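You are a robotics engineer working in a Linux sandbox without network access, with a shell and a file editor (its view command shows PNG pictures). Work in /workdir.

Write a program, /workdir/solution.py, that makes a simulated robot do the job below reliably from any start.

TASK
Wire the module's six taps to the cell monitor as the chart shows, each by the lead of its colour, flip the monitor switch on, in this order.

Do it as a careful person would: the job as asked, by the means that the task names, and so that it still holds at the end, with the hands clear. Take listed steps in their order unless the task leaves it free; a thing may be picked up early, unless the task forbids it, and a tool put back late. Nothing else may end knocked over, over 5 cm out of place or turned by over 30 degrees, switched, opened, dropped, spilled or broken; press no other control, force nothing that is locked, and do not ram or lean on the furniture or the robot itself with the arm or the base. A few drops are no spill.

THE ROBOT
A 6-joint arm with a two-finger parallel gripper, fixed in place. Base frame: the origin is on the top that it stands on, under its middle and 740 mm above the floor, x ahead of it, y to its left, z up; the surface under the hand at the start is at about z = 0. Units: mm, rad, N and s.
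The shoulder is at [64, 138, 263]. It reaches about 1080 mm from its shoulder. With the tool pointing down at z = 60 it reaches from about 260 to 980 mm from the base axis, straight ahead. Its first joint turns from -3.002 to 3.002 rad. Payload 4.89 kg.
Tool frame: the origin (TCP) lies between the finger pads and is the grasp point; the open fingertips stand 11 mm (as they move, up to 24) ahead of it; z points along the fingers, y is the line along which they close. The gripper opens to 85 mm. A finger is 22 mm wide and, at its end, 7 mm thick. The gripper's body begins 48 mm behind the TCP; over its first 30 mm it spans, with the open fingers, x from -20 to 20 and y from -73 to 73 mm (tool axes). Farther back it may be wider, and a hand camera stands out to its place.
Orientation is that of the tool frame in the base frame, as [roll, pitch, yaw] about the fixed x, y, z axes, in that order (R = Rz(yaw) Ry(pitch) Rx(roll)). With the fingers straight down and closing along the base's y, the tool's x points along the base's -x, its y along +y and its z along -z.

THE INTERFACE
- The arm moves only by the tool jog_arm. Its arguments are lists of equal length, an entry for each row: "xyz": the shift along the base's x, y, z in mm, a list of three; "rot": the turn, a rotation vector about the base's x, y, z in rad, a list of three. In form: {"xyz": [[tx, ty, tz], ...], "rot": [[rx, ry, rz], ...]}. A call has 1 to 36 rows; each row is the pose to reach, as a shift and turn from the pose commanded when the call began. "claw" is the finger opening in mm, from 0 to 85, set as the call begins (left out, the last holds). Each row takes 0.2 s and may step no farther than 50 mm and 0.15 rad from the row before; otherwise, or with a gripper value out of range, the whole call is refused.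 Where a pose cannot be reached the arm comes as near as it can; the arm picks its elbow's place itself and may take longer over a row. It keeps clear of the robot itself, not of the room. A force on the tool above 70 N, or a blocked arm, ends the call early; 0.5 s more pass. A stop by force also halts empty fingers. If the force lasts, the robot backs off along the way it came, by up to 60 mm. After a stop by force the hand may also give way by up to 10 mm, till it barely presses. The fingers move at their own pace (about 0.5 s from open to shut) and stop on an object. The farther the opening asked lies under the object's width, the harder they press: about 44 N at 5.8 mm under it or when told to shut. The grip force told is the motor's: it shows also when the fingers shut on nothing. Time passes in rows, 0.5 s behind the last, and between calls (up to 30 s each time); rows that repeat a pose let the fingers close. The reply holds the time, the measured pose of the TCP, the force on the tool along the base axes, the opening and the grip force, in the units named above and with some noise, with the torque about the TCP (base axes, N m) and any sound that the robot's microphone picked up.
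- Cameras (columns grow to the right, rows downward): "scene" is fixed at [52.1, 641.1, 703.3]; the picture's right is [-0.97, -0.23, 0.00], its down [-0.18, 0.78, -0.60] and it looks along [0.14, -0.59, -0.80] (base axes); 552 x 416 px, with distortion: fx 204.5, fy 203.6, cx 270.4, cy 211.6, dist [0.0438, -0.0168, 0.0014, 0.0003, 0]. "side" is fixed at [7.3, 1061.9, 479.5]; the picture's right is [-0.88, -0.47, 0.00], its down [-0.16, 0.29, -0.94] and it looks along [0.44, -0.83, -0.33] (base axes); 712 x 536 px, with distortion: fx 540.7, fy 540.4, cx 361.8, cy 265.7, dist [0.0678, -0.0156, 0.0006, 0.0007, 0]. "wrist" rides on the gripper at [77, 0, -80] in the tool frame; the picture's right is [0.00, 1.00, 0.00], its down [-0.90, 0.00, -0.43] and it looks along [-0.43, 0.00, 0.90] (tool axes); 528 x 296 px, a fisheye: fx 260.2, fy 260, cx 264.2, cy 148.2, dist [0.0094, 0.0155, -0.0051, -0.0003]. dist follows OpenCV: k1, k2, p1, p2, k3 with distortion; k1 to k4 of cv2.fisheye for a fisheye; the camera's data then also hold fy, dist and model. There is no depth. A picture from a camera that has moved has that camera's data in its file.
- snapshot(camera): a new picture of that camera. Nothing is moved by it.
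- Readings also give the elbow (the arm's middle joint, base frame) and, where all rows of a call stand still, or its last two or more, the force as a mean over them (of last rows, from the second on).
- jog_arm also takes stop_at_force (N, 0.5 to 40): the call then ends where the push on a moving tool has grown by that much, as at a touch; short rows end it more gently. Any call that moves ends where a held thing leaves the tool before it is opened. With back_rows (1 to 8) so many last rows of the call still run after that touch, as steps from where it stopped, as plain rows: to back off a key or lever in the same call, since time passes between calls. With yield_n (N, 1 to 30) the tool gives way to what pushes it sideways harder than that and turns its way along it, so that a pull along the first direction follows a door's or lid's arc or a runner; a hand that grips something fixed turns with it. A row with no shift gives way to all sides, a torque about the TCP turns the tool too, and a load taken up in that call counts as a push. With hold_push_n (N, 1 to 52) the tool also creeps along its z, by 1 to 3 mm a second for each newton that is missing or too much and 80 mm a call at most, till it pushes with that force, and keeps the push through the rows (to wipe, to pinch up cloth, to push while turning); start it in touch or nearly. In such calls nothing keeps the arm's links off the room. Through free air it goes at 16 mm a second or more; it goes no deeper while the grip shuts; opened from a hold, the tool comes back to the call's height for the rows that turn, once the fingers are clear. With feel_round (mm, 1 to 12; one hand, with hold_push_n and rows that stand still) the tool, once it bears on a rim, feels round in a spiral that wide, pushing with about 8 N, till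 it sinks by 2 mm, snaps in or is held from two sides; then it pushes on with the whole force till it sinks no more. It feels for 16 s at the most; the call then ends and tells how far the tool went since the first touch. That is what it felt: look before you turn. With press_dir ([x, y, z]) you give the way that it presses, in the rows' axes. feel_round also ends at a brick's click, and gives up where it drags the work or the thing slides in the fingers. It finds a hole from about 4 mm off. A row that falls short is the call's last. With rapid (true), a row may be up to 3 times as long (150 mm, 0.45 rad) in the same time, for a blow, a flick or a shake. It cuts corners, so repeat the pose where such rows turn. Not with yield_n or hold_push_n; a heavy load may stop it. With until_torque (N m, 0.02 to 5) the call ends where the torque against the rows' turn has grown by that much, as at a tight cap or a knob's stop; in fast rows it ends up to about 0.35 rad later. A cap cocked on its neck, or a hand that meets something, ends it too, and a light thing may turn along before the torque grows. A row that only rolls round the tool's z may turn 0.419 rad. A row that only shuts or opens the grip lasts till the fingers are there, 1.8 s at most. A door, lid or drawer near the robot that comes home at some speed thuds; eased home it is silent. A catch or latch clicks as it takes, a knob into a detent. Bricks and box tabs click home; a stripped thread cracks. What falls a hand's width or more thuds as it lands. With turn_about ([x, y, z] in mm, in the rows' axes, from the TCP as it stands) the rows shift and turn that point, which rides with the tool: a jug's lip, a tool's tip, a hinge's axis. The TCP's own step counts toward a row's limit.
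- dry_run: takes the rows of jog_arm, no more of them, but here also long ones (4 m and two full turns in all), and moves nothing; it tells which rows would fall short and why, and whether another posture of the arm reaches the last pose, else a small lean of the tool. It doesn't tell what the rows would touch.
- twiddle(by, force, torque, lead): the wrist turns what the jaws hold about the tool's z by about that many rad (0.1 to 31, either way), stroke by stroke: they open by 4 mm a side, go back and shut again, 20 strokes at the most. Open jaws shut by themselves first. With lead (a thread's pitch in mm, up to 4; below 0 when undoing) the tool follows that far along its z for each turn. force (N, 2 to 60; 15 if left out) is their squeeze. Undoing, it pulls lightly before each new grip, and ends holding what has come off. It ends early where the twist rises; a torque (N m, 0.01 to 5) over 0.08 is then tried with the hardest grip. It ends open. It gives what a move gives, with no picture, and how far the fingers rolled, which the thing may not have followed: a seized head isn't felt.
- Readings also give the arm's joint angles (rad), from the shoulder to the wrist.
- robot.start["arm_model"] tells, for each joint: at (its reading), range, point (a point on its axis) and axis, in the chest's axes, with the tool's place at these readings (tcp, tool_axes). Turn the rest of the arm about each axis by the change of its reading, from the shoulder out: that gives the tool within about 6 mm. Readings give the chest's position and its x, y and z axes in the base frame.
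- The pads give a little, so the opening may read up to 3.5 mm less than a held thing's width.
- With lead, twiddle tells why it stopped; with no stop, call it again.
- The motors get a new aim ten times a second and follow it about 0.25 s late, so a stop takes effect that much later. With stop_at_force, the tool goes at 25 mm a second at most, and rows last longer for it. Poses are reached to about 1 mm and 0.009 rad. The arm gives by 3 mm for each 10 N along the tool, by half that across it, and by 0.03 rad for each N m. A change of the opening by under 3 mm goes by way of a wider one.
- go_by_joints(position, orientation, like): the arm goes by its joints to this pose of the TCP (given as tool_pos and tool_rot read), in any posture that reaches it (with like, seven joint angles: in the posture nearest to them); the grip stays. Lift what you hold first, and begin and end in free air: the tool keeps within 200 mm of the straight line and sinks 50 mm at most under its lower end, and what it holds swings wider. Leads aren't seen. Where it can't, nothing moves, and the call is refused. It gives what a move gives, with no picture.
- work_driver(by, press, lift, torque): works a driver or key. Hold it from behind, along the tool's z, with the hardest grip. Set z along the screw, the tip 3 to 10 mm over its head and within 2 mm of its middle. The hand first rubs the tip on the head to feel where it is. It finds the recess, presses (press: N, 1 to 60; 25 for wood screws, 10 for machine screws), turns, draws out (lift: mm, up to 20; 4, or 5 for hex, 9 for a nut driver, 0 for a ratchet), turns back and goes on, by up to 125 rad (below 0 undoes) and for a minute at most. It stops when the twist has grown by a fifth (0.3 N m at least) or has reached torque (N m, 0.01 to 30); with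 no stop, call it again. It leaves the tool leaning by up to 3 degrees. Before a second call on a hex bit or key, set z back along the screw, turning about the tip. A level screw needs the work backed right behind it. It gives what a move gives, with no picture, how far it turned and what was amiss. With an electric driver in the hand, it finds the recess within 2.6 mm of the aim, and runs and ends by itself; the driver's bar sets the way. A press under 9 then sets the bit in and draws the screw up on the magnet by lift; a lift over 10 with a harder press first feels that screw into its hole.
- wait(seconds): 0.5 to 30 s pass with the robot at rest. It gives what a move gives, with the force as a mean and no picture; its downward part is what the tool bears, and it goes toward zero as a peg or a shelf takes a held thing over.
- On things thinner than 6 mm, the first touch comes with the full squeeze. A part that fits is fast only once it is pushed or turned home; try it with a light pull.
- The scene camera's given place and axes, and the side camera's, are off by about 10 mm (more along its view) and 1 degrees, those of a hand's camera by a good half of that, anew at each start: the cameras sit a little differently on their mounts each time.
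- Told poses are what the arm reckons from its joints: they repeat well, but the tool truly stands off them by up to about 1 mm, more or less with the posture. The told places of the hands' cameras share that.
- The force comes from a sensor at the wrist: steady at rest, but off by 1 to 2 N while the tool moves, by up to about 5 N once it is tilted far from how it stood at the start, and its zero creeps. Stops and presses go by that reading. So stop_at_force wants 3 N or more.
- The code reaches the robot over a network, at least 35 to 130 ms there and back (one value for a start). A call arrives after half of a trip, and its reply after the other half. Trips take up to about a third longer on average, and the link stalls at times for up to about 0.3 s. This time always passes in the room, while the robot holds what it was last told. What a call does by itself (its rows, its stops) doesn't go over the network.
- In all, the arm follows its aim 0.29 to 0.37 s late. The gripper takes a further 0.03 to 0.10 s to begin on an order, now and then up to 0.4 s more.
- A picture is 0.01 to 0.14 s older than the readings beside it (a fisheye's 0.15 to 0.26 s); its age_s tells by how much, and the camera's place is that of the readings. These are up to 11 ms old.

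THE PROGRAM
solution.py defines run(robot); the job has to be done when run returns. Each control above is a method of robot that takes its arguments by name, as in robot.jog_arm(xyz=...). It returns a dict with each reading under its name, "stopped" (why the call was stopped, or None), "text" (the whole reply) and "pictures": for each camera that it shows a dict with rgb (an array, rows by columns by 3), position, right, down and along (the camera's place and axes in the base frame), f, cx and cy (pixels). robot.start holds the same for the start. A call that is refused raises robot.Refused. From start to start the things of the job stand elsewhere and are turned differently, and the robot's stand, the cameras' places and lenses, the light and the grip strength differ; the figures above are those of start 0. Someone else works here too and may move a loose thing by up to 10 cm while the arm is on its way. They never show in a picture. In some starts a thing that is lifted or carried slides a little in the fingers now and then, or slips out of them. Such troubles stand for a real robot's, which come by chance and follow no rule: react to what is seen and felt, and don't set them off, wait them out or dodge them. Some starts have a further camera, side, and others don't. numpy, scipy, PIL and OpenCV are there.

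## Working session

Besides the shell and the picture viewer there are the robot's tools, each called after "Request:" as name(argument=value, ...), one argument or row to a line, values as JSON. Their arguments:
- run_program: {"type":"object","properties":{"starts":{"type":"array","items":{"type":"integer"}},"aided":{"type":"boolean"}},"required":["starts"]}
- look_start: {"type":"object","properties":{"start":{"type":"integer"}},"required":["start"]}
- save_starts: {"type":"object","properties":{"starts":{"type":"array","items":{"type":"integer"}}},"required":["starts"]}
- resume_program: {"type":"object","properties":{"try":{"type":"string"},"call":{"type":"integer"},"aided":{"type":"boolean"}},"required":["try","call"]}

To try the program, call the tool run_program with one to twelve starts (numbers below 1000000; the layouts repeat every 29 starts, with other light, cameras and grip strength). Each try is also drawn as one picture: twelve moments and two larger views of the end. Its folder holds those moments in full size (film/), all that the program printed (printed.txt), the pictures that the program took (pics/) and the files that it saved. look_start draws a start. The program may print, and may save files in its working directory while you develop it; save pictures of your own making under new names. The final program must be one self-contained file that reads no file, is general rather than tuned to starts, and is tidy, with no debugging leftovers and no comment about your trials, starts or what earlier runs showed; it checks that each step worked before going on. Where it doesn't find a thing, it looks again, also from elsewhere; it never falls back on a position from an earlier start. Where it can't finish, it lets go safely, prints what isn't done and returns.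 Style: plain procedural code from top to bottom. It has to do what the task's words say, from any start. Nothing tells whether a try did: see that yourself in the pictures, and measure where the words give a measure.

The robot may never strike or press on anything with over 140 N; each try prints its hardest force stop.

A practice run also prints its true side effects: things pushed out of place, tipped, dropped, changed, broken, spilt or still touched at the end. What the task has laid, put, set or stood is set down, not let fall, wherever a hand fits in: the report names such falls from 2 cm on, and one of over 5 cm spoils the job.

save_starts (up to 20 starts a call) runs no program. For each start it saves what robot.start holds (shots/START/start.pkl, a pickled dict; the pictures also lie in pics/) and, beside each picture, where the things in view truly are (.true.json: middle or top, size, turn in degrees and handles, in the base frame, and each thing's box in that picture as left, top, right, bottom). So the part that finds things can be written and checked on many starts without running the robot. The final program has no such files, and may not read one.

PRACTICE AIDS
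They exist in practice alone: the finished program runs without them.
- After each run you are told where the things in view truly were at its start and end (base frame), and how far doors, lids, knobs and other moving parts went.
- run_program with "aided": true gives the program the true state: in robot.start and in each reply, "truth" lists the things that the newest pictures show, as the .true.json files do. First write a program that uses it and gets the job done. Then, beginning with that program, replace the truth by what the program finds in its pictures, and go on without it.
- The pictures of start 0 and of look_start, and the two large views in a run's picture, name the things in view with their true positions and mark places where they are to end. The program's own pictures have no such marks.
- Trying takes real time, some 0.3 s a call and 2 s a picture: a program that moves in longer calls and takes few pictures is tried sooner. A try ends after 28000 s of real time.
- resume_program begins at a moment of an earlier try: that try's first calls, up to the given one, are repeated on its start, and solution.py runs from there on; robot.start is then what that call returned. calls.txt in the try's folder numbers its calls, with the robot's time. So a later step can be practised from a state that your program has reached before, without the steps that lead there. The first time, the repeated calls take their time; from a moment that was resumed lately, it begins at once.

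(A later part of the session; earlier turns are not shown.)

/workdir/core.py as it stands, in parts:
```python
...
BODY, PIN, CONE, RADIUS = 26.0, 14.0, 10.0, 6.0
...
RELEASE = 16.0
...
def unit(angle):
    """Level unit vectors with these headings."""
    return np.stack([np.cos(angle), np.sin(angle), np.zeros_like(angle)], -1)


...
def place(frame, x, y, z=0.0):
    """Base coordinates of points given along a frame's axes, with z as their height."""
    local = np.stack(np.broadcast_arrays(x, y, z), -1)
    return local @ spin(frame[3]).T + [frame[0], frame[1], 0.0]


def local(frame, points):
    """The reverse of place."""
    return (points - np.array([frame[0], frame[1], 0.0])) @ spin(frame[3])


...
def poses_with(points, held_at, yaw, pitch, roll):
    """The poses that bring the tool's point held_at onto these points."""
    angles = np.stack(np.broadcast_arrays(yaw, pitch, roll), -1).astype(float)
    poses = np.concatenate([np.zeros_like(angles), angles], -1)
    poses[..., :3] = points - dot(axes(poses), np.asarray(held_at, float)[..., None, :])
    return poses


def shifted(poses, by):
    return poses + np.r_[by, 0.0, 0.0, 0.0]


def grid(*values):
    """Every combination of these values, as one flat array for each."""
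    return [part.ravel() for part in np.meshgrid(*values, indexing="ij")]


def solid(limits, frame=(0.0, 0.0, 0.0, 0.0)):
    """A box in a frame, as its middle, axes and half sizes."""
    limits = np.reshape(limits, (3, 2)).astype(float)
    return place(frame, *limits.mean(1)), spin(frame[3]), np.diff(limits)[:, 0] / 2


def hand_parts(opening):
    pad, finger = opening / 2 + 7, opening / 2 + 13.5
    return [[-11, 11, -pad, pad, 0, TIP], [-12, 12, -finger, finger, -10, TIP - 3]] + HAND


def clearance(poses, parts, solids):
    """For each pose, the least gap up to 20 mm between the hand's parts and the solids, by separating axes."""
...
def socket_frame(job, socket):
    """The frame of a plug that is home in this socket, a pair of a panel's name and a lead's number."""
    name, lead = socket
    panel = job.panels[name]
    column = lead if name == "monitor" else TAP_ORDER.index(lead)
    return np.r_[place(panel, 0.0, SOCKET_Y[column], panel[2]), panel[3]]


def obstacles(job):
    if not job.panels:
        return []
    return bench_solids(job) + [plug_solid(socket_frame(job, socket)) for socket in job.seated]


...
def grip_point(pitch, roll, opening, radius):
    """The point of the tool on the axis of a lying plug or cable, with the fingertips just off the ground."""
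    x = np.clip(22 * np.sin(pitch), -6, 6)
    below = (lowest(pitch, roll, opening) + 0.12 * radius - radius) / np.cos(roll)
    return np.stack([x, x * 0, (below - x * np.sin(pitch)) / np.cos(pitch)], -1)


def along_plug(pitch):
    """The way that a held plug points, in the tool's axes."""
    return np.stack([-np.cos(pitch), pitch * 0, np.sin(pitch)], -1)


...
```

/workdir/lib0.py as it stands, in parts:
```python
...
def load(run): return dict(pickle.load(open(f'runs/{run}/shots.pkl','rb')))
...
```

```bash
cd /workdir; ls; cat build.sh st.sh mkres.py ed.py; cat src/p3_see.py src/p5_plugs.py
```

```text
a.png
bound.pkl
build.sh
c1.py
core.py
d1.py
d10.py
d2.py
d3.py
d4.py
d5.npy
d5.py
d6.py
d7.py
d8.py
d9.py
e1.py
e2.py
e3.py
e4.py
e5.py
e6.py
e7.py
ed.py
exp_head.py
fit2.py
fitdry.py
geo.py
geo2.py
geo3.py
kin.py
lib0.py
log.txt
mkres.py
mons.pkl
mont.py
pics
runs
shots
solution.py
src
src_016
st.sh
start0
tab.py
v.png
v2.png
x1.py
x2.py
x3.py
#!/bin/sh
cd /workdir; cat src/p[1-8]_*.py > core.py; cat src/p[1-8]_*.py src/dev_tools.py src/t2.py > solution.py
#!/bin/bash
# st.sh RUN : one summary per start
for d in runs/$1_start*; do f=$d/log.txt
echo "$(basename $d) end=$(date -r $f +%H:%M) done=$(grep -c DONE $f) fetch=$(grep -c FETCH $f) takeF=$(grep -c 'take_up False' $f) plugF=$(grep -c 'plug_in.*False' $f) felt=$(grep -c ' felt' $f) worked=$(grep -c ' worked' $f) noroute=$(grep -c 'no route' $f) oor=$(grep -c 'out of reach' $f) $(grep -h -e Unfinished: -e Error $f | cut -c1-90)"
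done
"""mkres.py run call testfile : builds solution.py for a resumed experiment with the job state of the last shot before that call"""
import sys,pickle,glob,numpy as np
run,call,test=sys.argv[1],int(sys.argv[2]),sys.argv[3]
S=[s for s in pickle.load(open(f'runs/{run}/shots.pkl','rb')) if s['call']<=call]; s=S[-1]
src=''.join(open(f).read() for f in sorted(glob.glob('src/p[1-8]_*.py')))+open('src/dev_tools.py').read()
t2=open('src/t2.py').read(); src+=t2[:t2.index('def run(')]
src+=f'''
def resumed(robot):
    robot=Spy(robot); DEV.calls={call}
    joints = robot.start["joint angles"]
    job = SimpleNamespace(robot=robot, panels={{k:np.array(v) for k,v in { {k:v.tolist() for k,v in s['panels'].items()} }.items()}}, seated={s['seated']}, loose=[], grounds=[], heard=set(), mount=np.array({s['mount'].tolist()}), opening={float(s['opening'])}, pose=np.array({s['pose'].tolist()}), reading=robot.start, tether=None)
    job.pose = measured(job, robot.start); DEV.job = job
    return job
def run(robot):
    try: test(resumed(robot))
    except Exception: log(traceback.format_exc())
    dump()
'''+open(test).read()
open('solution.py','w').write(src)
def sub(f,a,b,n=1):
    f='/workdir/src/'+f; s=open(f).read(); assert s.count(a)>=1,(f,a); open(f,'w').write(s.replace(a,b,n))
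def cut(f,a,b,new):
    f='/workdir/src/'+f; s=open(f).read(); i=s.index(a); j=s.index(b,i) if b else len(s); open(f,'w').write(s[:i]+new+s[j:])
H,M,S,F,P,L,N,Z,T='p1_head.py p2_move.py p3_see.py p4_fixture.py p5_plugs.py p6_plan.py p7_handle.py p8_finish.py t2.py'.split()
# ---------------------------------------------------------------- pictures

def snapshot(job):
    return job.robot.snapshot(camera="wrist")["pictures"]["wrist"]


def camera(picture, mount):
    """The camera's place and axes, corrected by the shift and turn of its mount."""
    frame = np.array([picture["right"], picture["down"], picture["along"]]).T
    return picture["position"] + frame @ mount[:3], frame @ Rotation.from_rotvec(mount[3:]).as_matrix()


def project(picture, mount, points):
    """Pixels of these points; those behind the camera come to lie far outside the picture."""
    position, frame = camera(picture, mount)
    x, y, z = np.moveaxis((points - position) @ frame, -1, 0)
    k, r = picture.get("dist", np.zeros(5)), np.hypot(x, y) + 1e-9
    angle = np.arctan2(r, z)
    if picture.get("model") == "fisheye":
        scale = angle * np.polyval([k[3], k[2], k[1], k[0], 1], angle ** 2) / r
        u, v = x * scale, y * scale
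    else:
        x, y = x / np.maximum(z, 1), y / np.maximum(z, 1)
        square = x * x + y * y
        scale = np.polyval([k[4], k[1], k[0], 1], square)
        u = x * scale + 2 * k[2] * x * y + k[3] * (square + 2 * x * x)
        v = y * scale + k[2] * (square + 2 * y * y) + 2 * k[3] * x * y
    pixels = np.stack([picture["cx"] + picture["f"] * u, picture["cy"] + picture.get("fy", picture["f"]) * v], -1)
    return np.where(angle[..., None] < 1.1, pixels, -1e4)


def sample(image, pixels, border=np.nan):
    """An image's values at a two-dimensional array of pixels."""
    pixels = pixels.astype(np.float32)
    return cv2.remap(image.astype(np.float32), pixels[..., 0], pixels[..., 1], cv2.INTER_LINEAR,
                     borderValue=(border,) * 3)


def hidden(job, eye, points):
    """Which points lie behind or inside the things on the bench or the robot's stand."""
    result = np.zeros(np.broadcast_shapes(np.shape(eye), points.shape)[:-1], bool)
    for middle, frame, half in obstacles(job) + [solid(STAND)]:
        start, way = (eye - middle) @ frame, (points - eye) @ frame + 1e-9
        near, far = (-start - np.sign(way) * half) / way, (-start + np.sign(way) * half) / way
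        result |= (near.max(-1) < np.minimum(far.min(-1), 1)) & (far.min(-1) > 0)
    return result


def go_to_view(job, target, yaw, distance, tries=4):
    """Bring the hand's camera over the target, heading as near to this yaw as the arm allows."""
    turn, pitch, roll, farther = grid(np.radians(np.arange(-180, 181, 15)), np.radians([0, -15, 15, -30, 30]),
                                      np.radians([0, -12, 12, -25, 25]), [0, 50, 110])
    sight = CAMERA + (distance + farther)[:, None] * [-0.17, 0.0, 0.985]
    poses = poses_with(target, sight, yaw + turn, pitch, roll)
    cost = 0.5 * abs(turn) + 3 * abs(pitch) + 3 * abs(roll) + farther / 100
    good = (slack(poses) > 5) & (poses[:, 2] > 75)
    good &= ~hidden(job, poses[:, :3] + axes(poses) @ CAMERA, target + [0, 0, 6])
    poses, cost = poses[good], cost[good]
    poses = poses[np.argsort(cost)]
    poses = poses[clearance(poses, hand_parts(job.opening), obstacles(job)) > 15]
    return any(travel(job, pose) for pose in poses[:3 * tries:3])


# ---------------------------------------------------------------- finding the plugs

def balanced(picture):
    """The picture with the cast of the light taken out, going by the grey bench and mats."""
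    grey = np.median(picture["rgb"][:len(picture["rgb"]) // 2], (0, 1)) + 1.0
    return (picture["rgb"] * grey.mean() / grey).astype(np.float32)


def lead_of(image):
    """For each pixel, the number of the lead that has its colour; what is grey counts as black."""
    hue, saturation, value = np.moveaxis(cv2.cvtColor(image, cv2.COLOR_RGB2HSV), -1, 0)
    hue = (hue + 60) % 360 - 60
    return np.select([(saturation < 0.25) | (saturation * value < 14), abs(hue + 3) < 13,
                      (abs(hue - 22) < 12) & (saturation < 0.65), abs(hue - 22) < 12, abs(hue - 50) < 16,
                      abs(hue - 130) < 40], [0, 2, 1, 3, 4, 5], -1)


def likeness(image, lead):
    """A grey image that is the brighter, the more a pixel is like this lead."""
    hue, _, value = np.moveaxis(cv2.cvtColor(image, cv2.COLOR_RGB2HSV), -1, 0)
    if lead == 0:
        return -np.log(value + 4)
    tint = image @ np.cos(np.radians(HUES[lead] - np.array([0, 120, 240]))) / (image.mean(-1) + 20)
    return tint * np.exp(-(wrap(np.radians(hue - HUES[lead])) / 0.5) ** 4)


def behind_fingers(job, points):
    x, y, z = np.moveaxis((points - job.pose[:3]) @ axes(job.pose) - CAMERA, -1, 0)
    return (-x > 0.6 * z) & ((abs(y) > (job.opening / 2 - 1) / 105 * z) | (-x > 1.2 * z))


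def outline_match(slopes, middles, headings, soft):
    """How well an image's slopes point into a plug's outline. Places and slopes are complex numbers."""
    turn = np.exp(1j * headings)[:, None]
    spots = middles[:, None] + turn * (OUTLINE[:, 0] + BODY / 2)
    slope = sample(slopes, np.dstack([spots.real, spots.imag]), 0) @ [1, 1j]
    inward = (slope / turn / OUTLINE[:, 1]).real / np.hypot(abs(slope), soft)
    parts = inward.reshape(len(middles), -1, 6).mean(2)
    return (parts.mean(1) + parts.min(1)) / 2


def follow_cable(ridges, middle, heading):
    """Places and headings at even steps from a plug's front back along its cable, as far as that shows."""
    places = list(middle + np.exp(1j * heading) * (BODY / 2 - np.arange(0, BODY + CONE + 1, CABLE_STEP)))
    headings, strengths = [heading] * len(places), []
    while len(places) * CABLE_STEP < CABLE_REACH:
        turns = headings[-1] + np.radians(np.arange(-18, 19, 3))
        ahead = places[-1] - np.exp(1j * turns)[:, None] * [4, 8, 12, 16]
        scores = sample(ridges, np.dstack([ahead.real, ahead.imag]), 0).mean(1)
        strengths.append(scores.max())
        if scores.max() < 0.3 * np.median(strengths):
            break
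        headings.append(turns[scores.argmax()])
        places.append(places[-1] - CABLE_STEP * np.exp(1j * headings[-1]))
    return np.c_[np.real(places), np.imag(places), np.zeros(len(places)), headings]


def find_plugs(job, picture, around, span=200):
    """The plugs that a new picture shows near a point and at its height: their lead, frame, cable and match."""
    eye = camera(picture, job.mount)[0]
    x, y = np.meshgrid(*2 * [np.arange(-span, span + 1.0)])
    points = around + np.dstack([x, y, x * 0])
    plane = sample(balanced(picture), project(picture, job.mount, points))
    seen = np.isfinite(plane).all(-1) & (np.linalg.norm(points - eye, axis=2) < 1.7 * (eye[2] - around[2]))
    seen &= ~behind_fingers(job, points) & ~hidden(job, eye, points)
    plane = cv2.GaussianBlur(np.nan_to_num(plane), (5, 5), 0.8)
    seen = cv2.erode(seen.astype(np.uint8), np.ones((5, 5)))
    leads = np.where(seen, lead_of(cv2.blur(plane, (3, 3))), -1)
    rough = np.linalg.norm(np.gradient(np.log(plane + 20), axis=(0, 1)), axis=0).max(-1) > 0.06
    job.grounds = job.grounds[-7:] + [(around[:2] - span, np.where(seen, rough, np.nan))]
    plugs = []
    for lead in range(6):
        like = likeness(plane, lead)
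        slopes = np.dstack(np.gradient(like)[::-1]) * seen[..., None]
        ridges = cv2.morphologyEx(cv2.GaussianBlur(like, (0, 0), 1.2), cv2.MORPH_TOPHAT, np.ones((15, 15))) * seen
        inside = cv2.erode((leads == lead).astype(np.uint8), np.ones((4, 4)))
        inside &= cv2.blur(np.linalg.norm(slopes, axis=2), (15, 15)) > 0.025
        middles = (x + 1j * y + span * (1 + 1j))[::2, ::2][inside[::2, ::2] > 0][:30000]
        if not len(middles):
            continue
        headings = np.radians(np.arange(0, 360, 8))
        scores = np.array([outline_match(slopes, middles, np.full(len(middles), heading), SOFT) for heading in headings])
        while scores.max() > MATCH - 0.2:
            turn, spot = np.unravel_index(scores.argmax(), scores.shape)
            middle, heading = middles[spot], headings[turn]
            for size in (0.8, 0.25):
                right, down, turns = size * np.array(grid(*3 * [np.arange(-3, 4)]))
                best = outline_match(slopes, middle + right + 1j * down, heading + 0.04 * turns, 0.2).argmax()
                middle, heading = middle + right[best] + 1j * down[best], heading + 0.04 * turns[best]
            offsets = (middles - middle) * np.exp(-1j * heading)
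            scores[:, (abs(offsets.real + 5) < 25) & (abs(offsets.imag) < 9)] = 0
            match = outline_match(slopes, np.array([middle]), np.array([heading]), SOFT)[0]
            if match > MATCH:
                path = follow_cable(ridges, middle, heading) + np.r_[around - [span, span, 0], 0]
                overhang = 4.5 * abs((path[0, :3] - eye) @ unit(heading) / (eye[2] - around[2]))
                path[:, :3] -= overhang * unit(heading)
                plugs.append(SimpleNamespace(lead=lead, frame=path[0], path=path, match=match, eye=eye))
    return plugs


def roughness(job, points):
    """1 where the latest pictures show an edge or a cable, 0 where the ground is plain."""
    result = np.full(points.shape[:-1], 0.1)
    for corner, rough in job.grounds:
        values = sample(rough, points[..., :2] - corner)
        result = np.where(np.isfinite(values), values, result)
    return result


def look_for_plugs(job, around):
    """Take a picture, note the loose plugs in it and return them."""
    plugs = find_plugs(job, snapshot(job), np.r_[around[:2], MAT + RADIUS])
    job.loose = plugs + [old for old in job.loose if sum(plug.lead == old.lead for plug in plugs) < 2
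                         and all(np.linalg.norm(plug.frame[:2] - old.frame[:2]) > 15 for plug in plugs)]
    return plugs


def seen_again(job, plug, around):
    """Take a picture and return the plug of the same lead that lies nearest to this one, or None."""
    mine = [seen for seen in look_for_plugs(job, around) if seen.lead == plug.lead]
    return min(mine, key=lambda seen: np.linalg.norm(seen.frame[:2] - plug.frame[:2]), default=None)


def search(job, lead, wanted):
    """Look where the lead was last seen, then all round, till that many of its loose plugs show."""
    monitor = job.panels["monitor"]
    last = [plug.frame[:3] - 15 * unit(plug.frame[3]) for plug in job.loose if plug.lead == lead][:2]
    spots = place(monitor, *np.transpose(SEARCH_SPOTS), MAT + RADIUS)
    if last:
        spots = np.r_[[np.mean(last, 0)], spots[np.argsort(np.linalg.norm(spots - last[0], axis=1))]]
    for spot in spots:
        side = np.sign(local(monitor, spot)[1] - MODULE_Y / 2)
        if not go_to_view(job, spot, monitor[3] - side * np.pi / 3, 250):
            continue
        plugs = [plug for plug in look_for_plugs(job, spot) if plug.lead == lead]
        if 0 < len(plugs) < wanted and go_to_view(job, plugs[0].frame[:3], plugs[0].frame[3], 290):
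            plugs = [plug for plug in look_for_plugs(job, plugs[0].frame) if plug.lead == lead]
        if plugs:
            return sorted(plugs, key=lambda plug: -plug.match)[:wanted]
    raise Unfinished(f"a plug of the {COLOURS[lead]} lead was not found")
```

```bash
cd /workdir; cat src/p4_fixture.py; cat e1.py lib0.py e6.py d7.py; ls runs | tail -30; ls runs/021_start37* | head
```

```text
# ---------------------------------------------------------------- finding the sockets

def painted(x, y, ground, patches):
    """A pattern on a 4 mm grid over these spans, with x along its rows."""
    xs, ys = np.meshgrid(np.arange(*x), np.arange(*y), indexing="ij")
    image = np.full(xs.shape + (3,), ground, np.float32)
    for x0, x1, y0, y1, colour in patches:
        image[(xs >= x0) & (xs < x1) & (ys >= y0) & (ys < y1)] = colour
    return cv2.GaussianBlur(cv2.resize(image, None, fx=0.25, fy=0.25, interpolation=cv2.INTER_AREA), (0, 0), 0.8)


def find_tops(picture):
    """Match the tops of the monitor and the module; return the match and the monitor's frame."""
    dark, copper, blue = (30, 30, 35), (225, 140, 85), (105, 145, 205)
    vents = [(105, 155, y - 2.5, y + 2.5, dark) for y in 73 - 12 * np.arange(8)]
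    lid = painted((12, 160), (-96, 96), 220, vents + [(25, 56, -70, -40, dark)])
    cells = painted((36, 176), (-72, 72), (110, 115, 135), [
        (40, 60, -65, 65, copper), (153, 173, -65, 65, copper), (90, 122, -65, 65, blue),
        (72, 89, -72, 72, dark), (124, 141, -72, 72, dark)])
    span = np.arange(-898.0, 900.0, 4.0)
    x, y = np.meshgrid(span, span, indexing="ij")
    planes = [sample(picture["rgb"], project(picture, np.zeros(6), np.dstack([x, y, x * 0 + z])), 128)
              for z in (MONITOR_TOP, MODULE_TOP)]
    grain = np.random.default_rng(0).normal(0, 3, planes[0].shape).astype(np.float32)

    def match(yaw):
        scores = []
        for plane, pattern, corner in zip(planes, (lid, cells), ((12, -96), (36, MODULE_Y - 72))):
            points = place((0, 0, 0, yaw), x[225:] + corner[0], y[225:] + corner[1])
            turned = sample(plane, (points[..., 1::-1] - span[0]) / 4, 128) + grain[225:]
            scores.append(cv2.matchTemplate(turned, pattern, cv2.TM_CCOEFF_NORMED)[:180, :400])
        total = (scores[0] + scores[1]) / 2
        row, column = np.unravel_index(total.argmax(), total.shape)
        return total.max(), np.r_[place((0, 0, 0, yaw), span[225 + row] - 2, span[column] - 2, SOCKET_Z), yaw]

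    rough = max(map(match, np.radians(np.arange(-120, 121, 4))), key=lambda found: found[0])
    return max(map(match, rough[1][3] + np.radians(np.arange(-3, 4))), key=lambda found: found[0])


def ring_centre(picture, mount, panel, y, z, radius):
    """The pixel of a socket, from the rim of the disc round it, or None where that isn't plain."""
    angles = np.arange(48) * np.pi / 24
    rays, radii, each = np.c_[np.cos(angles), np.sin(angles)], np.arange(-4, 4, 0.25) + radius, np.arange(48)
    centre = np.array([y, z], float)
    for _ in range(3):
        spots = centre + rays[:, None] * radii[:, None]
        values = sample(picture["rgb"], project(picture, mount, place(panel, 0.0, spots[..., 0], spots[..., 1])))
        contrast = np.median(values[:, :4], (0, 1)) - np.median(values[:, -4:], (0, 1))
        if not np.isfinite(values).all() or np.linalg.norm(contrast) < 15:
            return None
        fall = -np.gradient(cv2.GaussianBlur(values @ contrast, (9, 3), 2.5, borderType=cv2.BORDER_REPLICATE), axis=1)
        peak = fall[:, 1:-1].argmax(1) + 1
        before, at, after = fall[each, peak - 1], fall[each, peak], fall[each, peak + 1]
        rim = radii[peak] + 0.25 * np.clip((before - after) / (2 * (before - 2 * at + after) - 1e-9), -1, 1)
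        terms, weight = np.c_[rays, np.ones(48)], np.ones(48)
        for _ in range(5):
            fit = np.linalg.lstsq(terms * weight[:, None], rim * weight, rcond=None)[0]
            miss = rim - terms @ fit
            weight = 1 / (1 + (miss / 0.7) ** 2)
        centre += fit[:2]
    if np.mean(abs(miss) < 1.3) < 0.72 or abs(fit[2] - radius) > 1.5:
        return None
    return project(picture, mount, place(panel, 0.0, *centre))


def find_rings(picture, mount, name, panel, search):
    """Columns and pixels of a panel's sockets, looked for up to 'search' mm from where they should be."""
    radius = RING_RADIUS[name]
    y, z = np.meshgrid(np.arange(-140.0, 141.0), np.arange(-60.0, 61.0) + panel[2])
    face = sample(picture["rgb"], project(picture, mount, place(panel, 0.0, y, z)), 0)
    distance = np.hypot(*np.mgrid[-16:17, -16:17])
    disc, around = (distance > 3) & (distance < radius - 1), abs(distance - radius - 2.5) < 1.5
    discs = np.linalg.norm(cv2.filter2D(face, -1, disc / disc.sum() - around / around.sum()), axis=2)
    nearby = cv2.dilate(discs, np.ones((9, 7)))
    columns = (140 + SOCKET_Y).astype(int)
    row_score = sum(np.sqrt(nearby[60 - search:61 + search, c - search:c + search + 1]) for c in columns)
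    up, along = np.array(np.unravel_index(row_score.argmax(), row_score.shape)) - search
    found = []
    for index, column in enumerate(columns + along):
        window = np.s_[54 + up:67 + up, column - 5:column + 6]
        best = discs[window].argmax()
        pixel = ring_centre(picture, mount, panel, y[window].flat[best], z[window].flat[best], radius)
        if pixel is not None:
            found.append((index, pixel))
    return found if len(found) >= 3 else []


def fit_sockets(job, sightings):
    """Fit the panels and the camera's mount to the sockets seen; return each sighting's miss in pixels."""
    names = list(job.panels)
    start = np.r_[job.mount, np.concatenate([job.panels[name] for name in names])]
    prior = np.r_[np.zeros(6), start[6:]]
    prior[8::4] = SOCKET_Z
    spread = np.r_[[6.0] * 3, [0.012] * 3, [30.0, 30.0, 0.7, 0.1] * 2]

    def misses(values):
        panels = dict(zip(names, values[6:].reshape(2, 4)))
        return [project(picture, values[:6], place(panels[name], 0.0, SOCKET_Y[columns], panels[name][2])) - pixels
                for picture, name, columns, pixels in sightings]

    fit = least_squares(lambda values: np.r_[np.concatenate(misses(values)).ravel(), 0.3 * (values - prior) / spread],
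                        start, loss="soft_l1", f_scale=0.4, x_scale=spread).x
    job.mount, job.panels = fit[:6], dict(zip(names, fit[6:].reshape(2, 4)))
    return [np.median(np.linalg.norm(miss, axis=1)) for miss in misses(fit)]


def measure_sockets(job):
    """Look at both panels from several sides; tell whether their sockets were found and agree."""
    views = [("monitor", 0, 195, 0, 0), ("module", 0, 175, 0, 0), ("module", 40, 140, -35, 0),
             ("module", -20, 150, 20, 18), ("monitor", 60, 175, -30, -18), ("monitor", 0, 150, 0, 0),
             ("monitor", -20, 190, 35, 0)]
    sightings, misses = [], []
    for name, y, z, turn, roll in views:
        panel = job.panels[name]
        x = np.arange(-30.0, 41.0, 10.0)
        poses = np.c_[place(panel, x, y, z), np.tile([panel[3] + np.radians(turn), 0, np.radians(roll)], (len(x), 1))]
        poses = poses[(slack(poses) > 5) & (clearance(poses, hand_parts(job.opening), obstacles(job)) > 8)]
        if not any(travel(job, pose) for pose in poses[:2]):
            continue
        picture = snapshot(job)
        known = any(sighting[1] == name for sighting in sightings)
        rings = find_rings(picture, job.mount, name, panel, 14 if known else 28)
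        if len(rings) >= (3 if known else 6):
            sightings.append((picture, name, [ring[0] for ring in rings], np.array([ring[1] for ring in rings])))
            misses = fit_sockets(job, sightings)
    agreeing = [sighting[1] for sighting, miss in zip(sightings, misses) if miss < 0.7]
    return len(agreeing) >= 5 and all(agreeing.count(name) >= 2 for name in job.panels)


def locate_sockets(job):
    """Find the monitor and the module from afar, then from above, then socket by socket."""
    fixed = [find_tops(picture) for name, picture in job.robot.start["pictures"].items() if name != "wrist"]
    middles = [place(frame, 60.0, 120.0) - SHOULDER for score, frame in fixed if score > 0.6]
    for bearing in [np.arctan2(middle[1], middle[0]) for middle in middles[:1]] + [0.0, -0.8, 0.8, -0.4, 0.4]:
        job.panels, job.mount = {}, np.zeros(6)
        if not travel(job, np.r_[SHOULDER[:2] + 380 * unit(bearing)[:2], 380, bearing, 0, 0]):
            continue
        score, monitor = find_tops(snapshot(job))
        if score > 0.6:
            job.panels = {"monitor": monitor, "module": np.r_[place(monitor, 0.0, MODULE_Y, SOCKET_Z), monitor[3]]}
            if measure_sockets(job):
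                return
            move(job, np.r_[job.pose[:2], 230, job.pose[3:]])
    raise Unfinished("the sockets were not found")


import pickle,core,sys
from core import *
from lib0 import sheet
np.set_printoptions(suppress=True,precision=1,linewidth=200)
def jobof(s): return SimpleNamespace(panels=s['panels'],seated=s['seated'],loose=[],grounds=[],opening=s['opening'],mount=s['mount'],pose=s['pose'])
if __name__=='__main__':
  S0=pickle.load(open('runs/016_start0/shots.pkl','rb')); S1=pickle.load(open('runs/016_start1/shots.pkl','rb'))
  a=[s for s in S0 if s['call'] in (226,232)]; b=[s for s in S1 if s['call'] in (258,203,197,198,199)]
  for s in a+b: print(s['call'],s['pose'][:3],np.degrees(s['pose'][3:]),s['opening'])
  sheet([s['pic']['rgb'] for s in a+b][:4],'v.png',s=1.3)
  s=a[1]; job=jobof(s); mon=job.panels['monitor']
  print([(p.lead,local(mon,p.frame[:3]),p.match) for p in find_plugs(job,s['pic'],place(mon,-121.,-162.,14.))])
  for s in (a[0],b[-1]):
    job=jobof(s); mon=job.panels['monitor']
    P=find_plugs(job,s['pic'],place(mon,-121.,-162.,14.)); job.loose=P; p=[p for p in P if p.lead==4][0]
    G=grasps(job,p,('module',4)); print(p.frame,len(G))
    for g in G[:24:3]: print('  ',g.cost.round(1),g.depth,np.degrees(g.pose[3:]-[p.frame[3],0,0]),slack(np.array([g.pose,backed(g.pose,70)])))
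import pickle,numpy as np,cv2
from PIL import Image,ImageDraw
def load(run): return dict(pickle.load(open(f'runs/{run}/shots.pkl','rb')))
def sheet(ims,out,n=2,s=1.8,names=None,flip=False):
    H,W=ims[0].shape[:2];W=int(W*s);H=int(H*s)
    m=Image.new('RGB',(W*n,H*((len(ims)+n-1)//n)))
    for k,i in enumerate(ims):
        if flip: i=i[::-1,::-1]
        i=Image.fromarray(np.ascontiguousarray(i)).resize((W,H),Image.BICUBIC)
        if names: ImageDraw.Draw(i).text((3,3),str(names[k]),fill=(255,255,0))
        m.paste(i,((k%n)*W,(k//n)*H))
    m.save(out)
from scipy.spatial.transform import Rotation as Rot
def project(pic,P,pos=None,Rc=None):
    P=np.asarray(P,float)
    if pos is None: pos=pic['position']; Rc=np.array([pic['right'],pic['down'],pic['along']]).T
    c=(P-pos)@Rc; x,y,z=c[...,0],c[...,1],c[...,2]; k=pic['dist']
    if pic['model']=='fisheye':
        r=np.hypot(x,y)+1e-9; t=np.arctan2(r,z); t2=t*t
        s=t*(1+t2*(k[0]+t2*(k[1]+t2*(k[2]+t2*k[3]))))/r; u,v=x*s,y*s
    else:
        x,y=x/z,y/z; r2=x*x+y*y; s=1+r2*(k[0]+r2*(k[1]+r2*k[4]))
        u=x*s+2*k[2]*x*y+k[3]*(r2+2*x*x); v=y*s+k[2]*(r2+2*y*y)+2*k[3]*x*y
    return np.stack([pic['cx']+pic['f']*u,pic['cy']+pic['fy']*v],-1)
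def campose(pic,d):
    Rc=np.array([pic['right'],pic['down'],pic['along']]).T
    return pic['position']+Rc@d[:3], Rc@Rot.from_rotvec(d[3:6]).as_matrix()
def rect(pic,o,ex,ey,w,h,res,d=np.zeros(6)):
    a,b=np.meshgrid(np.arange(0,w,res),np.arange(0,h,res))
    P=np.array(o,float)+a[...,None]*np.array(ex,float)+b[...,None]*np.array(ey,float)
    uv=project(pic,P,*campose(pic,d)).astype(np.float32)
    return cv2.remap(pic['rgb'],uv[...,0],uv[...,1],cv2.INTER_CUBIC)
from e1 import *
import inspect
src=inspect.getsource(slack).replace('def slack','def terms').replace('return np.min([','return np.array([').replace('- 12], 0)','- 12])')
exec(src)
if __name__=='__main__':
  s=[s for s in pickle.load(open(f'runs/016_start1/shots.pkl','rb')) if s['call']<=258][-1]; job=jobof(s); mon=job.panels['monitor']
  p=[p for p in find_plugs(job,s['pic'],place(mon,-121.,-162.,14.)) if p.lead==4][0]
  print(len(p.path))
  for d in range(10,6*len(p.path),18):
    f=on_lead(p,np.array(float(d)))
    yaw,pitch,roll=grid(np.radians(np.arange(-400,200,10)),np.radians(np.arange(-60,61,10)),np.radians([0,-8,8]))
    po=poses_with(f[:3]-[0,0,3],grip_point(pitch,roll,20,2.5),yaw,pitch,roll); T=terms(po); sl=T.min(0)
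    sk=np.degrees(wrap(2*(yaw-f[3]))/2); ok=sl>0
    k=np.argmax(np.where(abs(sk)<42,sl,-999))
    print(d,local(mon,f[:3])[:2].round(),round(np.degrees(f[3])),'n',ok.sum(),'minskew',abs(sk[ok]).min().round() if ok.any() else None,'best',np.degrees(po[k,3:]),T[:,k].round())
import pickle,core,sys,glob,time
from core import *
np.set_printoptions(suppress=True,precision=1,linewidth=200)
LAY={'0':(60,0,0),'2':(60,-50,0),'7':(60,-150,0),'4':(60,550,0),'m':(42,-8,-45),'18':(42,42,-45),'3':(42,208,45)}
X={0:(220,260),2:(292,332),1:(364,404),4:(220,260),3:(292,332),5:(364,404)}
def setup(k,dx=0):
    jx,jy,yaw=LAY[k]; yaw=np.radians(yaw)
    o=np.r_[60,0,0]+spin(yaw)@np.r_[342+dx-jx,-jy,50]
    mon=np.r_[o,yaw]
    return SimpleNamespace(panels={'monitor':mon,'module':np.r_[place(mon,0.,250.,50.),yaw]},seated=[],loose=[],grounds=[],opening=20,mount=np.zeros(6))
def plugs(job):
    mon=job.panels['monitor']
    return {(l,i):SimpleNamespace(lead=l,frame=np.r_[place(mon,X[l][i]-342.,413. if l<3 else -163.,14.),mon[3]+(-1 if l<3 else 1)*np.pi/2]) for l in range(6) for i in (0,1)}
if __name__=='__main__':
  for k in LAY:
    job=setup(k); P=plugs(job); print('layout',k,job.panels['monitor'])
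    line=''
    for l in range(6):
        for i,name in zip((1,0),('module','monitor') if l<3 else ('monitor','module')):
            job.loose=list(P.values()); p=P.pop((l,i)); t=time.time()
            G=grasps(job,p,(name,l)); dt=time.time()-t
            if G:
                g=G[0]; pose,c=seat_poses(job,(name,l),(g.point+g.depth*along_plug(g.pose[4]))[None],g.pose[4:5])
                line+=f" {'T' if name=='module' else 'C'}{l}:{g.cost:.0f}[d{g.depth} y{np.degrees(g.pose[3]-p.frame[3]):.0f} p{np.degrees(g.pose[4]):.0f} r{np.degrees(g.pose[5]):.0f}|{np.degrees(pose[0,c[0].argmin(),5]):.0f}]"
            else: line+=f' {name}{l}:NONE'
            job.seated.append((name,l))
    print(line,f'{dt:.1f}s')
012_start3
012_start4
012_start5
012_start6
012_start7
012_start8
013_start1
014_start0
014_start17
014_start18
014_start3
014_start5
014_start7
015_start0
016_start0
016_start1
017_start1
018_start1
019_start1
020_start1
021_start29
021_start31
021_start32
021_start33
021_start34
021_start35
021_start36
021_start37
021_start38
021_start47
calls.txt
film
film.png
log.txt
pics
printed.txt
shots.pkl
solution.py
```

```bash
cd /workdir; grep -v -e '^\[[0-9]* [0-9]*s\]    \(before\|pushed\|worked\|drawn\)' runs/021_start37/log.txt | tail -30 | cut -c1-200; python -c "
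import pickle,numpy as np
from core import *
np.set_printoptions(suppress=True,precision=1,linewidth=200)
M=pickle.load(open('mons.pkl','rb'))
for k,m in (M.items() if isinstance(M,dict) else enumerate(M)):
    m=np.array(m); print(k,m[:2],round(np.degrees(m[3]),1),'corners',local(m,np.array([152.,130,0]))[:2],local(m,np.array([152.,-210,0]))[:2], 'axis',local(m,np.array([60.,0,0]))[:2])
"
```

```text
[381 618s] search yellow [([-101.0, -159.7, 89.9], 0.91), ([33.8, -183.9, 8.6], 0.88)] truth (-102,-173,14|90,90) (20,-188,16|8,95)
[387 632s]  hover ([30.7, -185.3, 6.9], 0.89, 'd', 10, 'ypr', [0.0, 0.0, 0.0], 'cost', 0.1, 'FETCH')
[394 643s]  take_up True gap 11.5
[401 655s]  set_down [  -2.6 -159.1   21.9]
[404 657s] search yellow [([-101.1, -159.5, 89.3], 0.91), ([-3.1, -153.3, 39.4], 0.89)] truth (-102,-173,14|90,90) (-13,-162,14|40,90)
[407 662s]  hover ([-3.1, -153.3, 39.4], 0.89, 'd', 10, 'ypr', [-0.0, 0.0, 4.0], 'cost', 2.1, 'FETCH')
[414 673s]  take_up True gap 11.2
[421 685s]  set_down [  16.  -176.4   84.4]
[424 687s] search yellow [([-100.8, -160.1, 90.5], 0.91), ([16.8, -177.4, 83.6], 0.9)] truth (-102,-173,14|91,90) (15,-190,14|84,90)
[430 697s]  hover ([16.3, -176.9, 84.3], 0.88, 'd', 22, 'ypr', [0.0, 0.0, 0.0], 'cost', 1.5, 'FETCH')
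[437 708s]  take_up True gap 11.5
[444 719s]  set_down [ -12.1 -159.    84.3]
[447 722s] search yellow [([-101.1, -160.0, 93.0], 0.91), ([-10.2, -158.2, 82.5], 0.9)] truth (-102,-173,14|94,90) (-13,-171,14|84,90)
[453 732s]  hover ([-10.8, -157.7, 83.1], 0.9, 'd', 10, 'ypr', [-0.0, 0.0, 0.0], 'cost', 1.4, 'FETCH')
[460 744s]  take_up True gap 11.5
[467 755s]  set_down [  17.2 -176.2   83.1]
[470 757s] search yellow [([-101.6, -160.0, 94.3], 0.91), ([18.5, -176.2, 82.4], 0.91)] truth (-102,-173,14|95,90) (16,-188,14|83,90)
[476 766s]  hover ([18.8, -175.0, 82.5], 0.87, 'd', 10, 'ypr', [-0.0, 0.0, 4.0], 'cost', 2.8, 'FETCH')
[483 777s]  take_up True gap 11.2
[490 789s]  set_down [   5.9 -158.1   37.5]
[493 791s] search yellow [([-101.3, -160.1, 94.9], 0.91), ([4.4, -157.2, 44.4], 0.89)] truth (-102,-173,14|95,90) (-5,-167,14|45,90)
[499 801s]  hover ([4.6, -156.7, 44.3], 0.88, 'd', 16, 'ypr', [0.0, 0.0, 4.0], 'cost', 2.2, 'FETCH')
[506 812s]  take_up True gap 11.5
[513 824s]  set_down [  14.8 -188.6   44.3]
[513 824s] Traceback (most recent call last):
  File "solution.py", line 1122, in run
    if not all((name, lead) in job.seated for name in job.panels): raise Unfinished(COLOURS[lead])
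                                                                   ^^^^^^^^^^^^^^^^^^^^^^^^^^^^^^^
<run_path>.Unfinished: yellow

0 [352.4 -17.9] 1.0 corners [-197.8  151.3] [-203.7 -188.6] axis [-292.   23.]
1 [ 266.6 -201.9] -44.0 corners [-313.   159.1] [-76.8 -85.5] axis [-288.8    1.7]
2 [347.2  46.1] 1.0 corners [-193.8   87.3] [-199.7 -252.6] axis [-288.  -41.]
3 [413.   73.5] 45.0 corners [-144.6  224.4] [-385.  -16.] axis [-301.6  197.6]
4 [ 301.  -550.8] -2.0 corners [-172.6  675.2] [-160.8  335.4] axis [-260.   542.1]
5 [ 277.2 -192.3] -45.0 corners [-316.4  139.4] [ -76. -101.] axis [-289.6  -17.6]
6 [ 263.  -183.8] -45.0 corners [-300.4  143.4] [-60. -97.] axis [-273.6  -13.6]
7 [345.5 146.1] 1.0 corners [-193.8  -12.7] [-199.7 -352.6] axis [-288. -141.]
8 [ 259.8 -188.4] -46.0 corners [-303.9  143.6] [-59.4 -92.5] axis [-274.3  -12.8]
9 [ 277.2 -203.6] -45.0 corners [-324.4  147.4] [-84. -93.] axis [-297.6   -9.6]
10 [ 258.9 -184.7] -42.0 corners [-290.   162.3] [-62.5 -90.4] axis [-271.4    4.1]
11 [345.4 150.1] 1.0 corners [-193.8  -16.7] [-199.7 -356.6] axis [-288. -145.]
12 [ 268.7 -189.5] -45.0 corners [-308.4  143.4] [-68. -97.] axis [-281.6  -13.6]
13 [345.5 146.1] 1.0 corners [-193.8  -12.7] [-199.7 -352.6] axis [-288. -141.]
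14 [ 258.6 -191.9] -43.0 corners [-297.5  162.7] [-65.6 -85.9] axis [-276.1    4.9]
15 [ 276.5 -205.7] -46.0 corners [-327.9  143.6] [-83.4 -92.5] axis [-298.3  -12.8]
16 [ 257.  -185.5] -46.0 corners [-299.9  143.6] [-55.4 -92.5] axis [-270.3  -12.8]
17 [ 313.  -551.3] -2.0 corners [-184.6  675.2] [-172.8  335.4] axis [-272.   542.1]
18 [ 234.8 -240.4] -45.0 corners [-320.4  203.4] [-80. -37.] axis [-293.6   46.4]
19 [ 274.4 -200.8] -45.0 corners [-320.4  147.4] [-80. -93.] axis [-293.6   -9.6]
20 [ 276.6 -200. ] -46.0 corners [-323.9  139.6] [-79.4 -96.5] axis [-294.3  -16.8]
21 [ 278.  -207.3] -44.0 corners [-325.   155.1] [-88.8 -89.5] axis [-300.8   -2.3]
22 [ 277.2 -198. ] -45.0 corners [-320.4  143.4] [-80. -97.] axis [-293.6  -13.6]
23 [ 240.4 -234.8] -45.0 corners [-320.4  195.4] [-80. -45.] axis [-293.6   38.4]
24 [340.  56.] 0.0 corners [-188.   74.] [-188. -266.] axis [-280.  -56.]
25 [ 257.4 -189.5] -45.0 corners [-300.4  151.4] [-60. -89.] axis [-273.6   -5.6]
26 [ 277.2 -203.6] -45.0 corners [-324.4  147.4] [-84. -93.] axis [-297.6   -9.6]
27 [340. 148.] 0.0 corners [-188.  -18.] [-188. -358.] axis [-280. -148.]
28 [ 276.6 -200. ] -46.0 corners [-323.9  139.6] [-79.4 -96.5] axis [-294.3  -16.8]
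```

View /workdir/runs/021_start37/film.png

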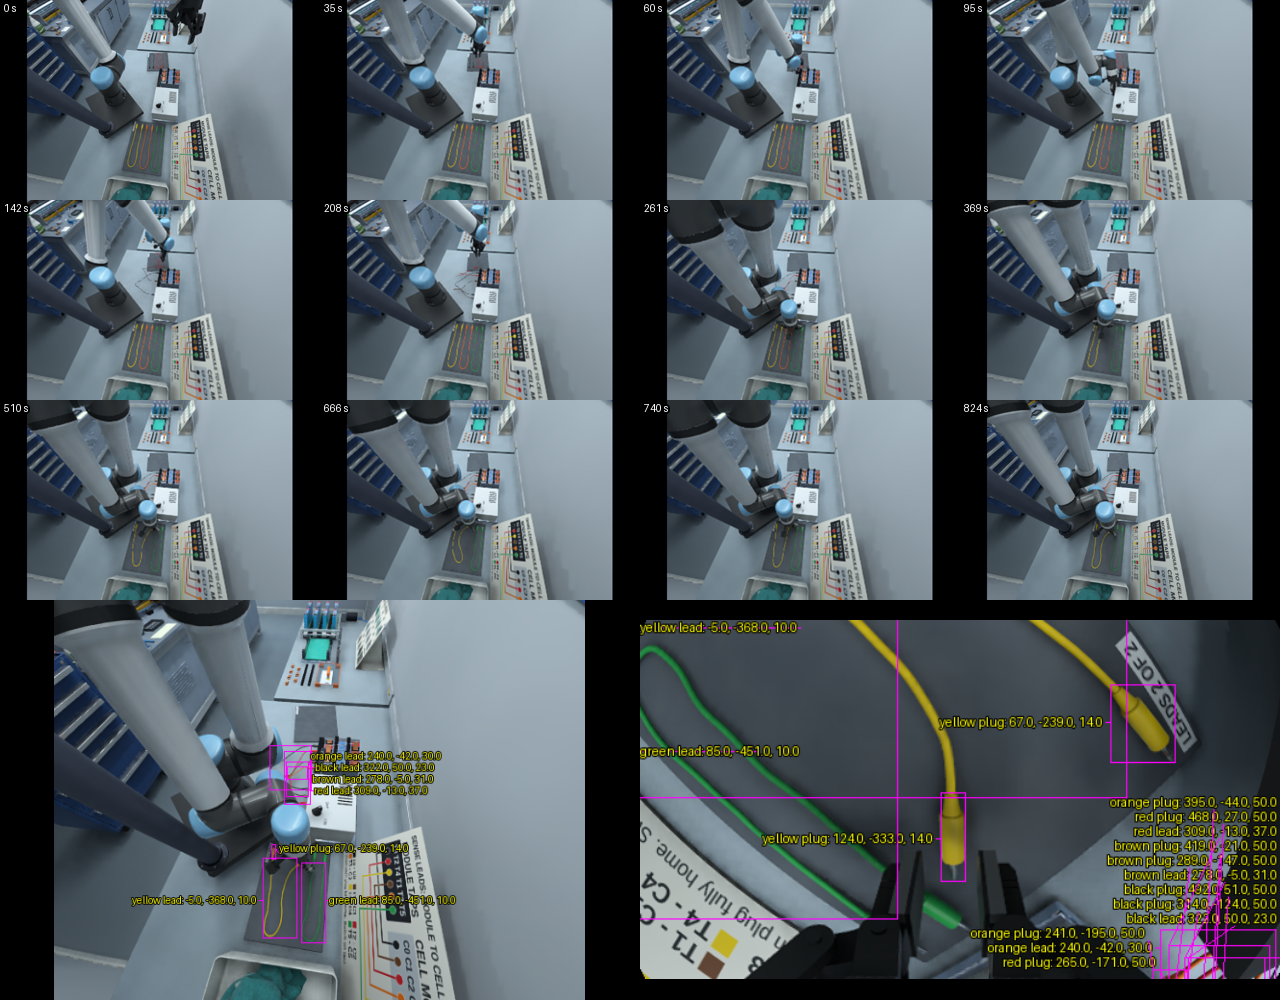

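```bash
cd /workdir; grep -h DRY runs/0[12]*/log.txt | cut -c1-170 | sed 's/^\[[^]]*\]//' | sort | uniq -c | sort -rn | head -8; cat > f1.py <<'E'
from e6 import *
M=pickle.load(open('mons.pkl','rb'))
def mk(k):
    mon=np.array(M[k],float); mon[2]=50
    return SimpleNamespace(panels={'monitor':mon,'module':np.r_[place(mon,0.,250.,50.),mon[3]]},seated=[],loose=[],grounds=[],opening=12,mount=np.zeros(6))
if __name__=='__main__':
  for k in (16,8):
    job=mk(k)
    for lead in (3,4,5):
        job.seated=[('monitor',l) for l in range(lead)]
        home=socket_frame(job,('monitor',lead))
        print('layout',k,'C',lead)
        for r in range(-75,76,15):
            pitch,depth=grid(np.radians(np.arange(-20,31,1.)),np.arange(8,27,1.))
            front=grip_point(pitch,0.,20,RADIUS)+depth[:,None]*along_plug(pitch)
            po=poses_with(home[:3],front,home[3],pitch,np.radians(r)); be=shifted(po,-(PIN+2)*unit(home[3]))
            gap=clearance(po,hand_parts(RELEASE),obstacles(job)+[solid([-900,900,-900,900,-100,8])]); T=np.minimum(terms(po),terms(be))
            sc=np.minimum(gap,T.min(0)); j=sc.argmax()
            print('  roll',r,'p',round(np.degrees(pitch[j])),'d',depth[j],'gap',gap[j].round(1),T[:,j].round())
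E
python f1.py
```

```text
layout 16 C 3
  roll -75 p 20 d 26.0 gap -8.2 [ 34. 607.  97. 470. 305. 372. 167.  91.   7.]
  roll -60 p 25 d 25.0 gap -10.9 [ -6. 644.  39. 583. 287. 399. 145.  20.  -9.]
  roll -45 p 9 d 13.0 gap -10.8 [-10. 647.  76. 577. 246. 238. 133.  61.   8.]
  roll -30 p -5 d 26.0 gap -2.2 [ -3. 637.  86. 601. 201. 130. 100.  55.   8.]
  roll -15 p -9 d 26.0 gap -5.2 [ -4. 637.  79. 555. 152. 107.  82.  40.   8.]
  roll 0 p -10 d 26.0 gap -3.1 [ -1. 634.  76. 498. 101. 113.  70.  26.   4.]
  roll 15 p -5 d 25.0 gap -8.9 [ -8. 643.  66. 435.  43. 122.  62.   7.  -9.]
  roll 30 p 5 d 9.0 gap -9.0 [ -5. 642.  74. 379.  -8.  95.  66.   1.  -6.]
  roll 45 p 0 d 8.0 gap -14.0 [ 59. 578. 145. 359. -13.  28.  88.  40.  -0.]
  roll 60 p -7 d 13.0 gap -18.3 [127. 510. 217. 339. -11. -18. 118.  81. -18.]
  roll 75 p -17 d 24.0 gap -22.5 [195. 442. 281. 317.  -0.   6. 155. 121. -22.]
layout 16 C 4
  roll -75 p 17 d 26.0 gap -10.8 [ 25. 612.  65. 534. 278. 388. 162.  63. -11.]
  roll -60 p 15 d 26.0 gap -14.1 [ -8. 646.  47. 591. 256. 353. 144.  32. -14.]
  roll -45 p 5 d 8.0 gap -12.4 [-12. 647.  73. 601. 218. 221. 136.  59.   8.]
  roll -30 p -8 d 26.0 gap -7.4 [ -6. 638.  83. 582. 174. 118. 103.  55.   3.]
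  roll -15 p -10 d 26.0 gap -6.6 [ -7. 639.  77. 529. 126. 100.  89.  40.  -2.]
  roll 0 p -7 d 19.0 gap -7.1 [ -6. 639.  72. 471.  74. 108.  83.  28.  -6.]
  roll 15 p -1 d 15.0 gap -5.6 [ -5. 640.  72. 413.  20. 113.  78.  15.  -5.]
  roll 30 p -2 d 16.0 gap -6.0 [ 38. 598. 119. 379.  -6.  75.  89.  34.  -5.]
  roll 45 p -10 d 24.0 gap -8.5 [107. 530. 193. 360.  -8.  16. 117.  74.  -9.]
  roll 60 p -17 d 26.0 gap -14.5 [173. 465. 263. 340.  -4. -14. 151. 115.  -7.]
  roll 75 p -17 d 26.0 gap -11.0 [217. 420. 304. 314. -10.  -2. 175. 137.  -7.]
layout 16 C 5
  roll -75 p 8 d 25.0 gap -16.1 [ 29. 608.  72. 545. 247. 353. 164.  68. -16.]
  roll -60 p 6 d 26.0 gap -18.2 [ -4. 641.  57. 603. 225. 309. 145.  43. -17.]
  roll -45 p 1 d 8.0 gap -13.7 [-13. 647.  72. 575. 189. 203. 139.  58.   5.]
  roll -30 p -9 d 24.0 gap -11.2 [-10. 642.  79. 553. 148. 106. 112.  56. -10.]
  roll -15 p -7 d 16.0 gap -13.8 [-13. 646.  72. 498.  99.  88. 104.  44.  -2.]
  roll 0 p -6 d 19.0 gap -6.1 [ -4. 638.  75. 447.  50. 102.  96.  33.  -6.]
  roll 15 p 1 d 14.0 gap -4.7 [  5. 631.  82. 392.  -2. 104.  94.  26.  -5.]
  roll 30 p -7 d 20.0 gap -6.4 [ 76. 561. 157. 376.  -7.  56. 116.  65.  -6.]
  roll 45 p -14 d 21.0 gap -7.7 [146. 492. 233. 360.  -6.   3. 148. 107.  -7.]
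  roll 60 p -20 d 20.0 gap -12.9 [211. 427. 301. 340.  -3. -12. 183. 144.  -6.]
  roll 75 p -20 d 15.0 gap -6.2 [258. 380. 345. 315.  -7.   8. 206. 165.  -3.]
layout 8 C 3
  roll -75 p 20 d 26.0 gap -8.2 [ 36. 605.  99. 475. 303. 372. 169.  92.   8.]
  roll -60 p 27 d 21.0 gap -10.9 [  2. 636.  37. 592. 285. 404. 146.  14.  -8.]
  roll -45 p 10 d 13.0 gap -10.4 [-10. 646.  76. 581. 246. 243. 136.  61.   8.]
  roll -30 p -5 d 26.0 gap -2.2 [  1. 633.  90. 600. 201. 130. 103.  59.   8.]
  roll -15 p -8 d 26.0 gap -3.9 [ -5. 637.  78. 554. 152. 106.  84.  41.   8.]
  roll 0 p -9 d 26.0 gap -2.1 [ -2. 635.  75. 498. 100. 112.  72.  27.   7.]
  roll 15 p -5 d 26.0 gap -8.4 [ -5. 640.  70. 437.  45. 119.  64.  10.  -8.]
  roll 30 p 6 d 8.0 gap -8.2 [ -5. 642.  74. 380.  -8.  92.  67.   3.  -2.]
  roll 45 p 1 d 9.0 gap -13.7 [ 58. 580. 144. 359. -13.  28.  88.  40.  -1.]
  roll 60 p -7 d 14.0 gap -17.6 [129. 508. 219. 339.  -9. -17. 119.  84. -18.]
  roll 75 p -17 d 26.0 gap -20.6 [197. 440. 283. 317.   0.   7. 156. 122. -21.]
layout 8 C 4
  roll -75 p 18 d 26.0 gap -9.8 [ 28. 608.  62. 550. 277. 393. 162.  58. -10.]
  roll -60 p 16 d 26.0 gap -13.7 [ -5. 643.  47. 599. 255. 356. 146.  29. -13.]
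  roll -45 p 6 d 8.0 gap -12.2 [-12. 646.  73. 597. 218. 225. 138.  59.   8.]
  roll -30 p -7 d 26.0 gap -5.7 [ -6. 639.  83. 580. 174. 119. 106.  56.   5.]
  roll -15 p -9 d 25.0 gap -6.2 [ -6. 639.  77. 528. 126.  99.  92.  42.   1.]
  roll 0 p -7 d 20.0 gap -6.7 [ -3. 636.  75. 473.  75. 107.  85.  31.  -3.]
  roll 15 p -1 d 17.0 gap -3.6 [ -3. 638.  74. 414.  21. 111.  80.  17.  -3.]
  roll 30 p -2 d 18.0 gap -4.0 [ 40. 596. 120. 380.  -4.  74.  90.  36.  -3.]
  roll 45 p -10 d 26.0 gap -6.5 [108. 529. 195. 360.  -6.  16. 118.  75.  -7.]
  roll 60 p -16 d 25.0 gap -13.9 [173. 464. 263. 340.  -4. -14. 152. 116.  -3.]
  roll 75 p -16 d 25.0 gap -10.5 [218. 419. 305. 314. -10.  -2. 175. 138.  -3.]
layout 8 C 5
  roll -75 p 8 d 26.0 gap -15.1 [ 32. 606.  74. 547. 247. 352. 165.  70. -14.]
  roll -60 p 7 d 26.0 gap -17.2 [ -2. 639.  57. 596. 225. 313. 147.  41. -17.]
  roll -45 p 2 d 8.0 gap -13.3 [-12. 646.  72. 572. 189. 206. 142.  58.   6.]
  roll -30 p -9 d 26.0 gap -9.2 [ -8. 640.  81. 554. 148. 106. 113.  58.  -8.]
  roll -15 p -6 d 15.0 gap -12.8 [-13. 645.  73. 498.  99.  87. 107.  46.   2.]
  roll 0 p -6 d 21.0 gap -4.2 [ -2. 635.  77. 448.  51. 101.  97.  35.  -4.]
  roll 15 p 1 d 16.0 gap -2.7 [  6. 630.  84. 394.  -0. 102.  95.  28.  -3.]
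  roll 30 p -8 d 23.0 gap -4.4 [ 81. 556. 162. 379.  -4.  54. 118.  69.  -5.]
  roll 45 p -14 d 25.0 gap -7.0 [146. 492. 233. 360.  -6.   3. 148. 107.  -7.]
  roll 60 p -20 d 22.0 gap -11.1 [212. 425. 302. 341.  -2. -11. 184. 146.  -4.]
  roll 75 p -20 d 16.0 gap -5.3 [260. 378. 347. 315.  -5.  10. 207. 167.  -0.]
```

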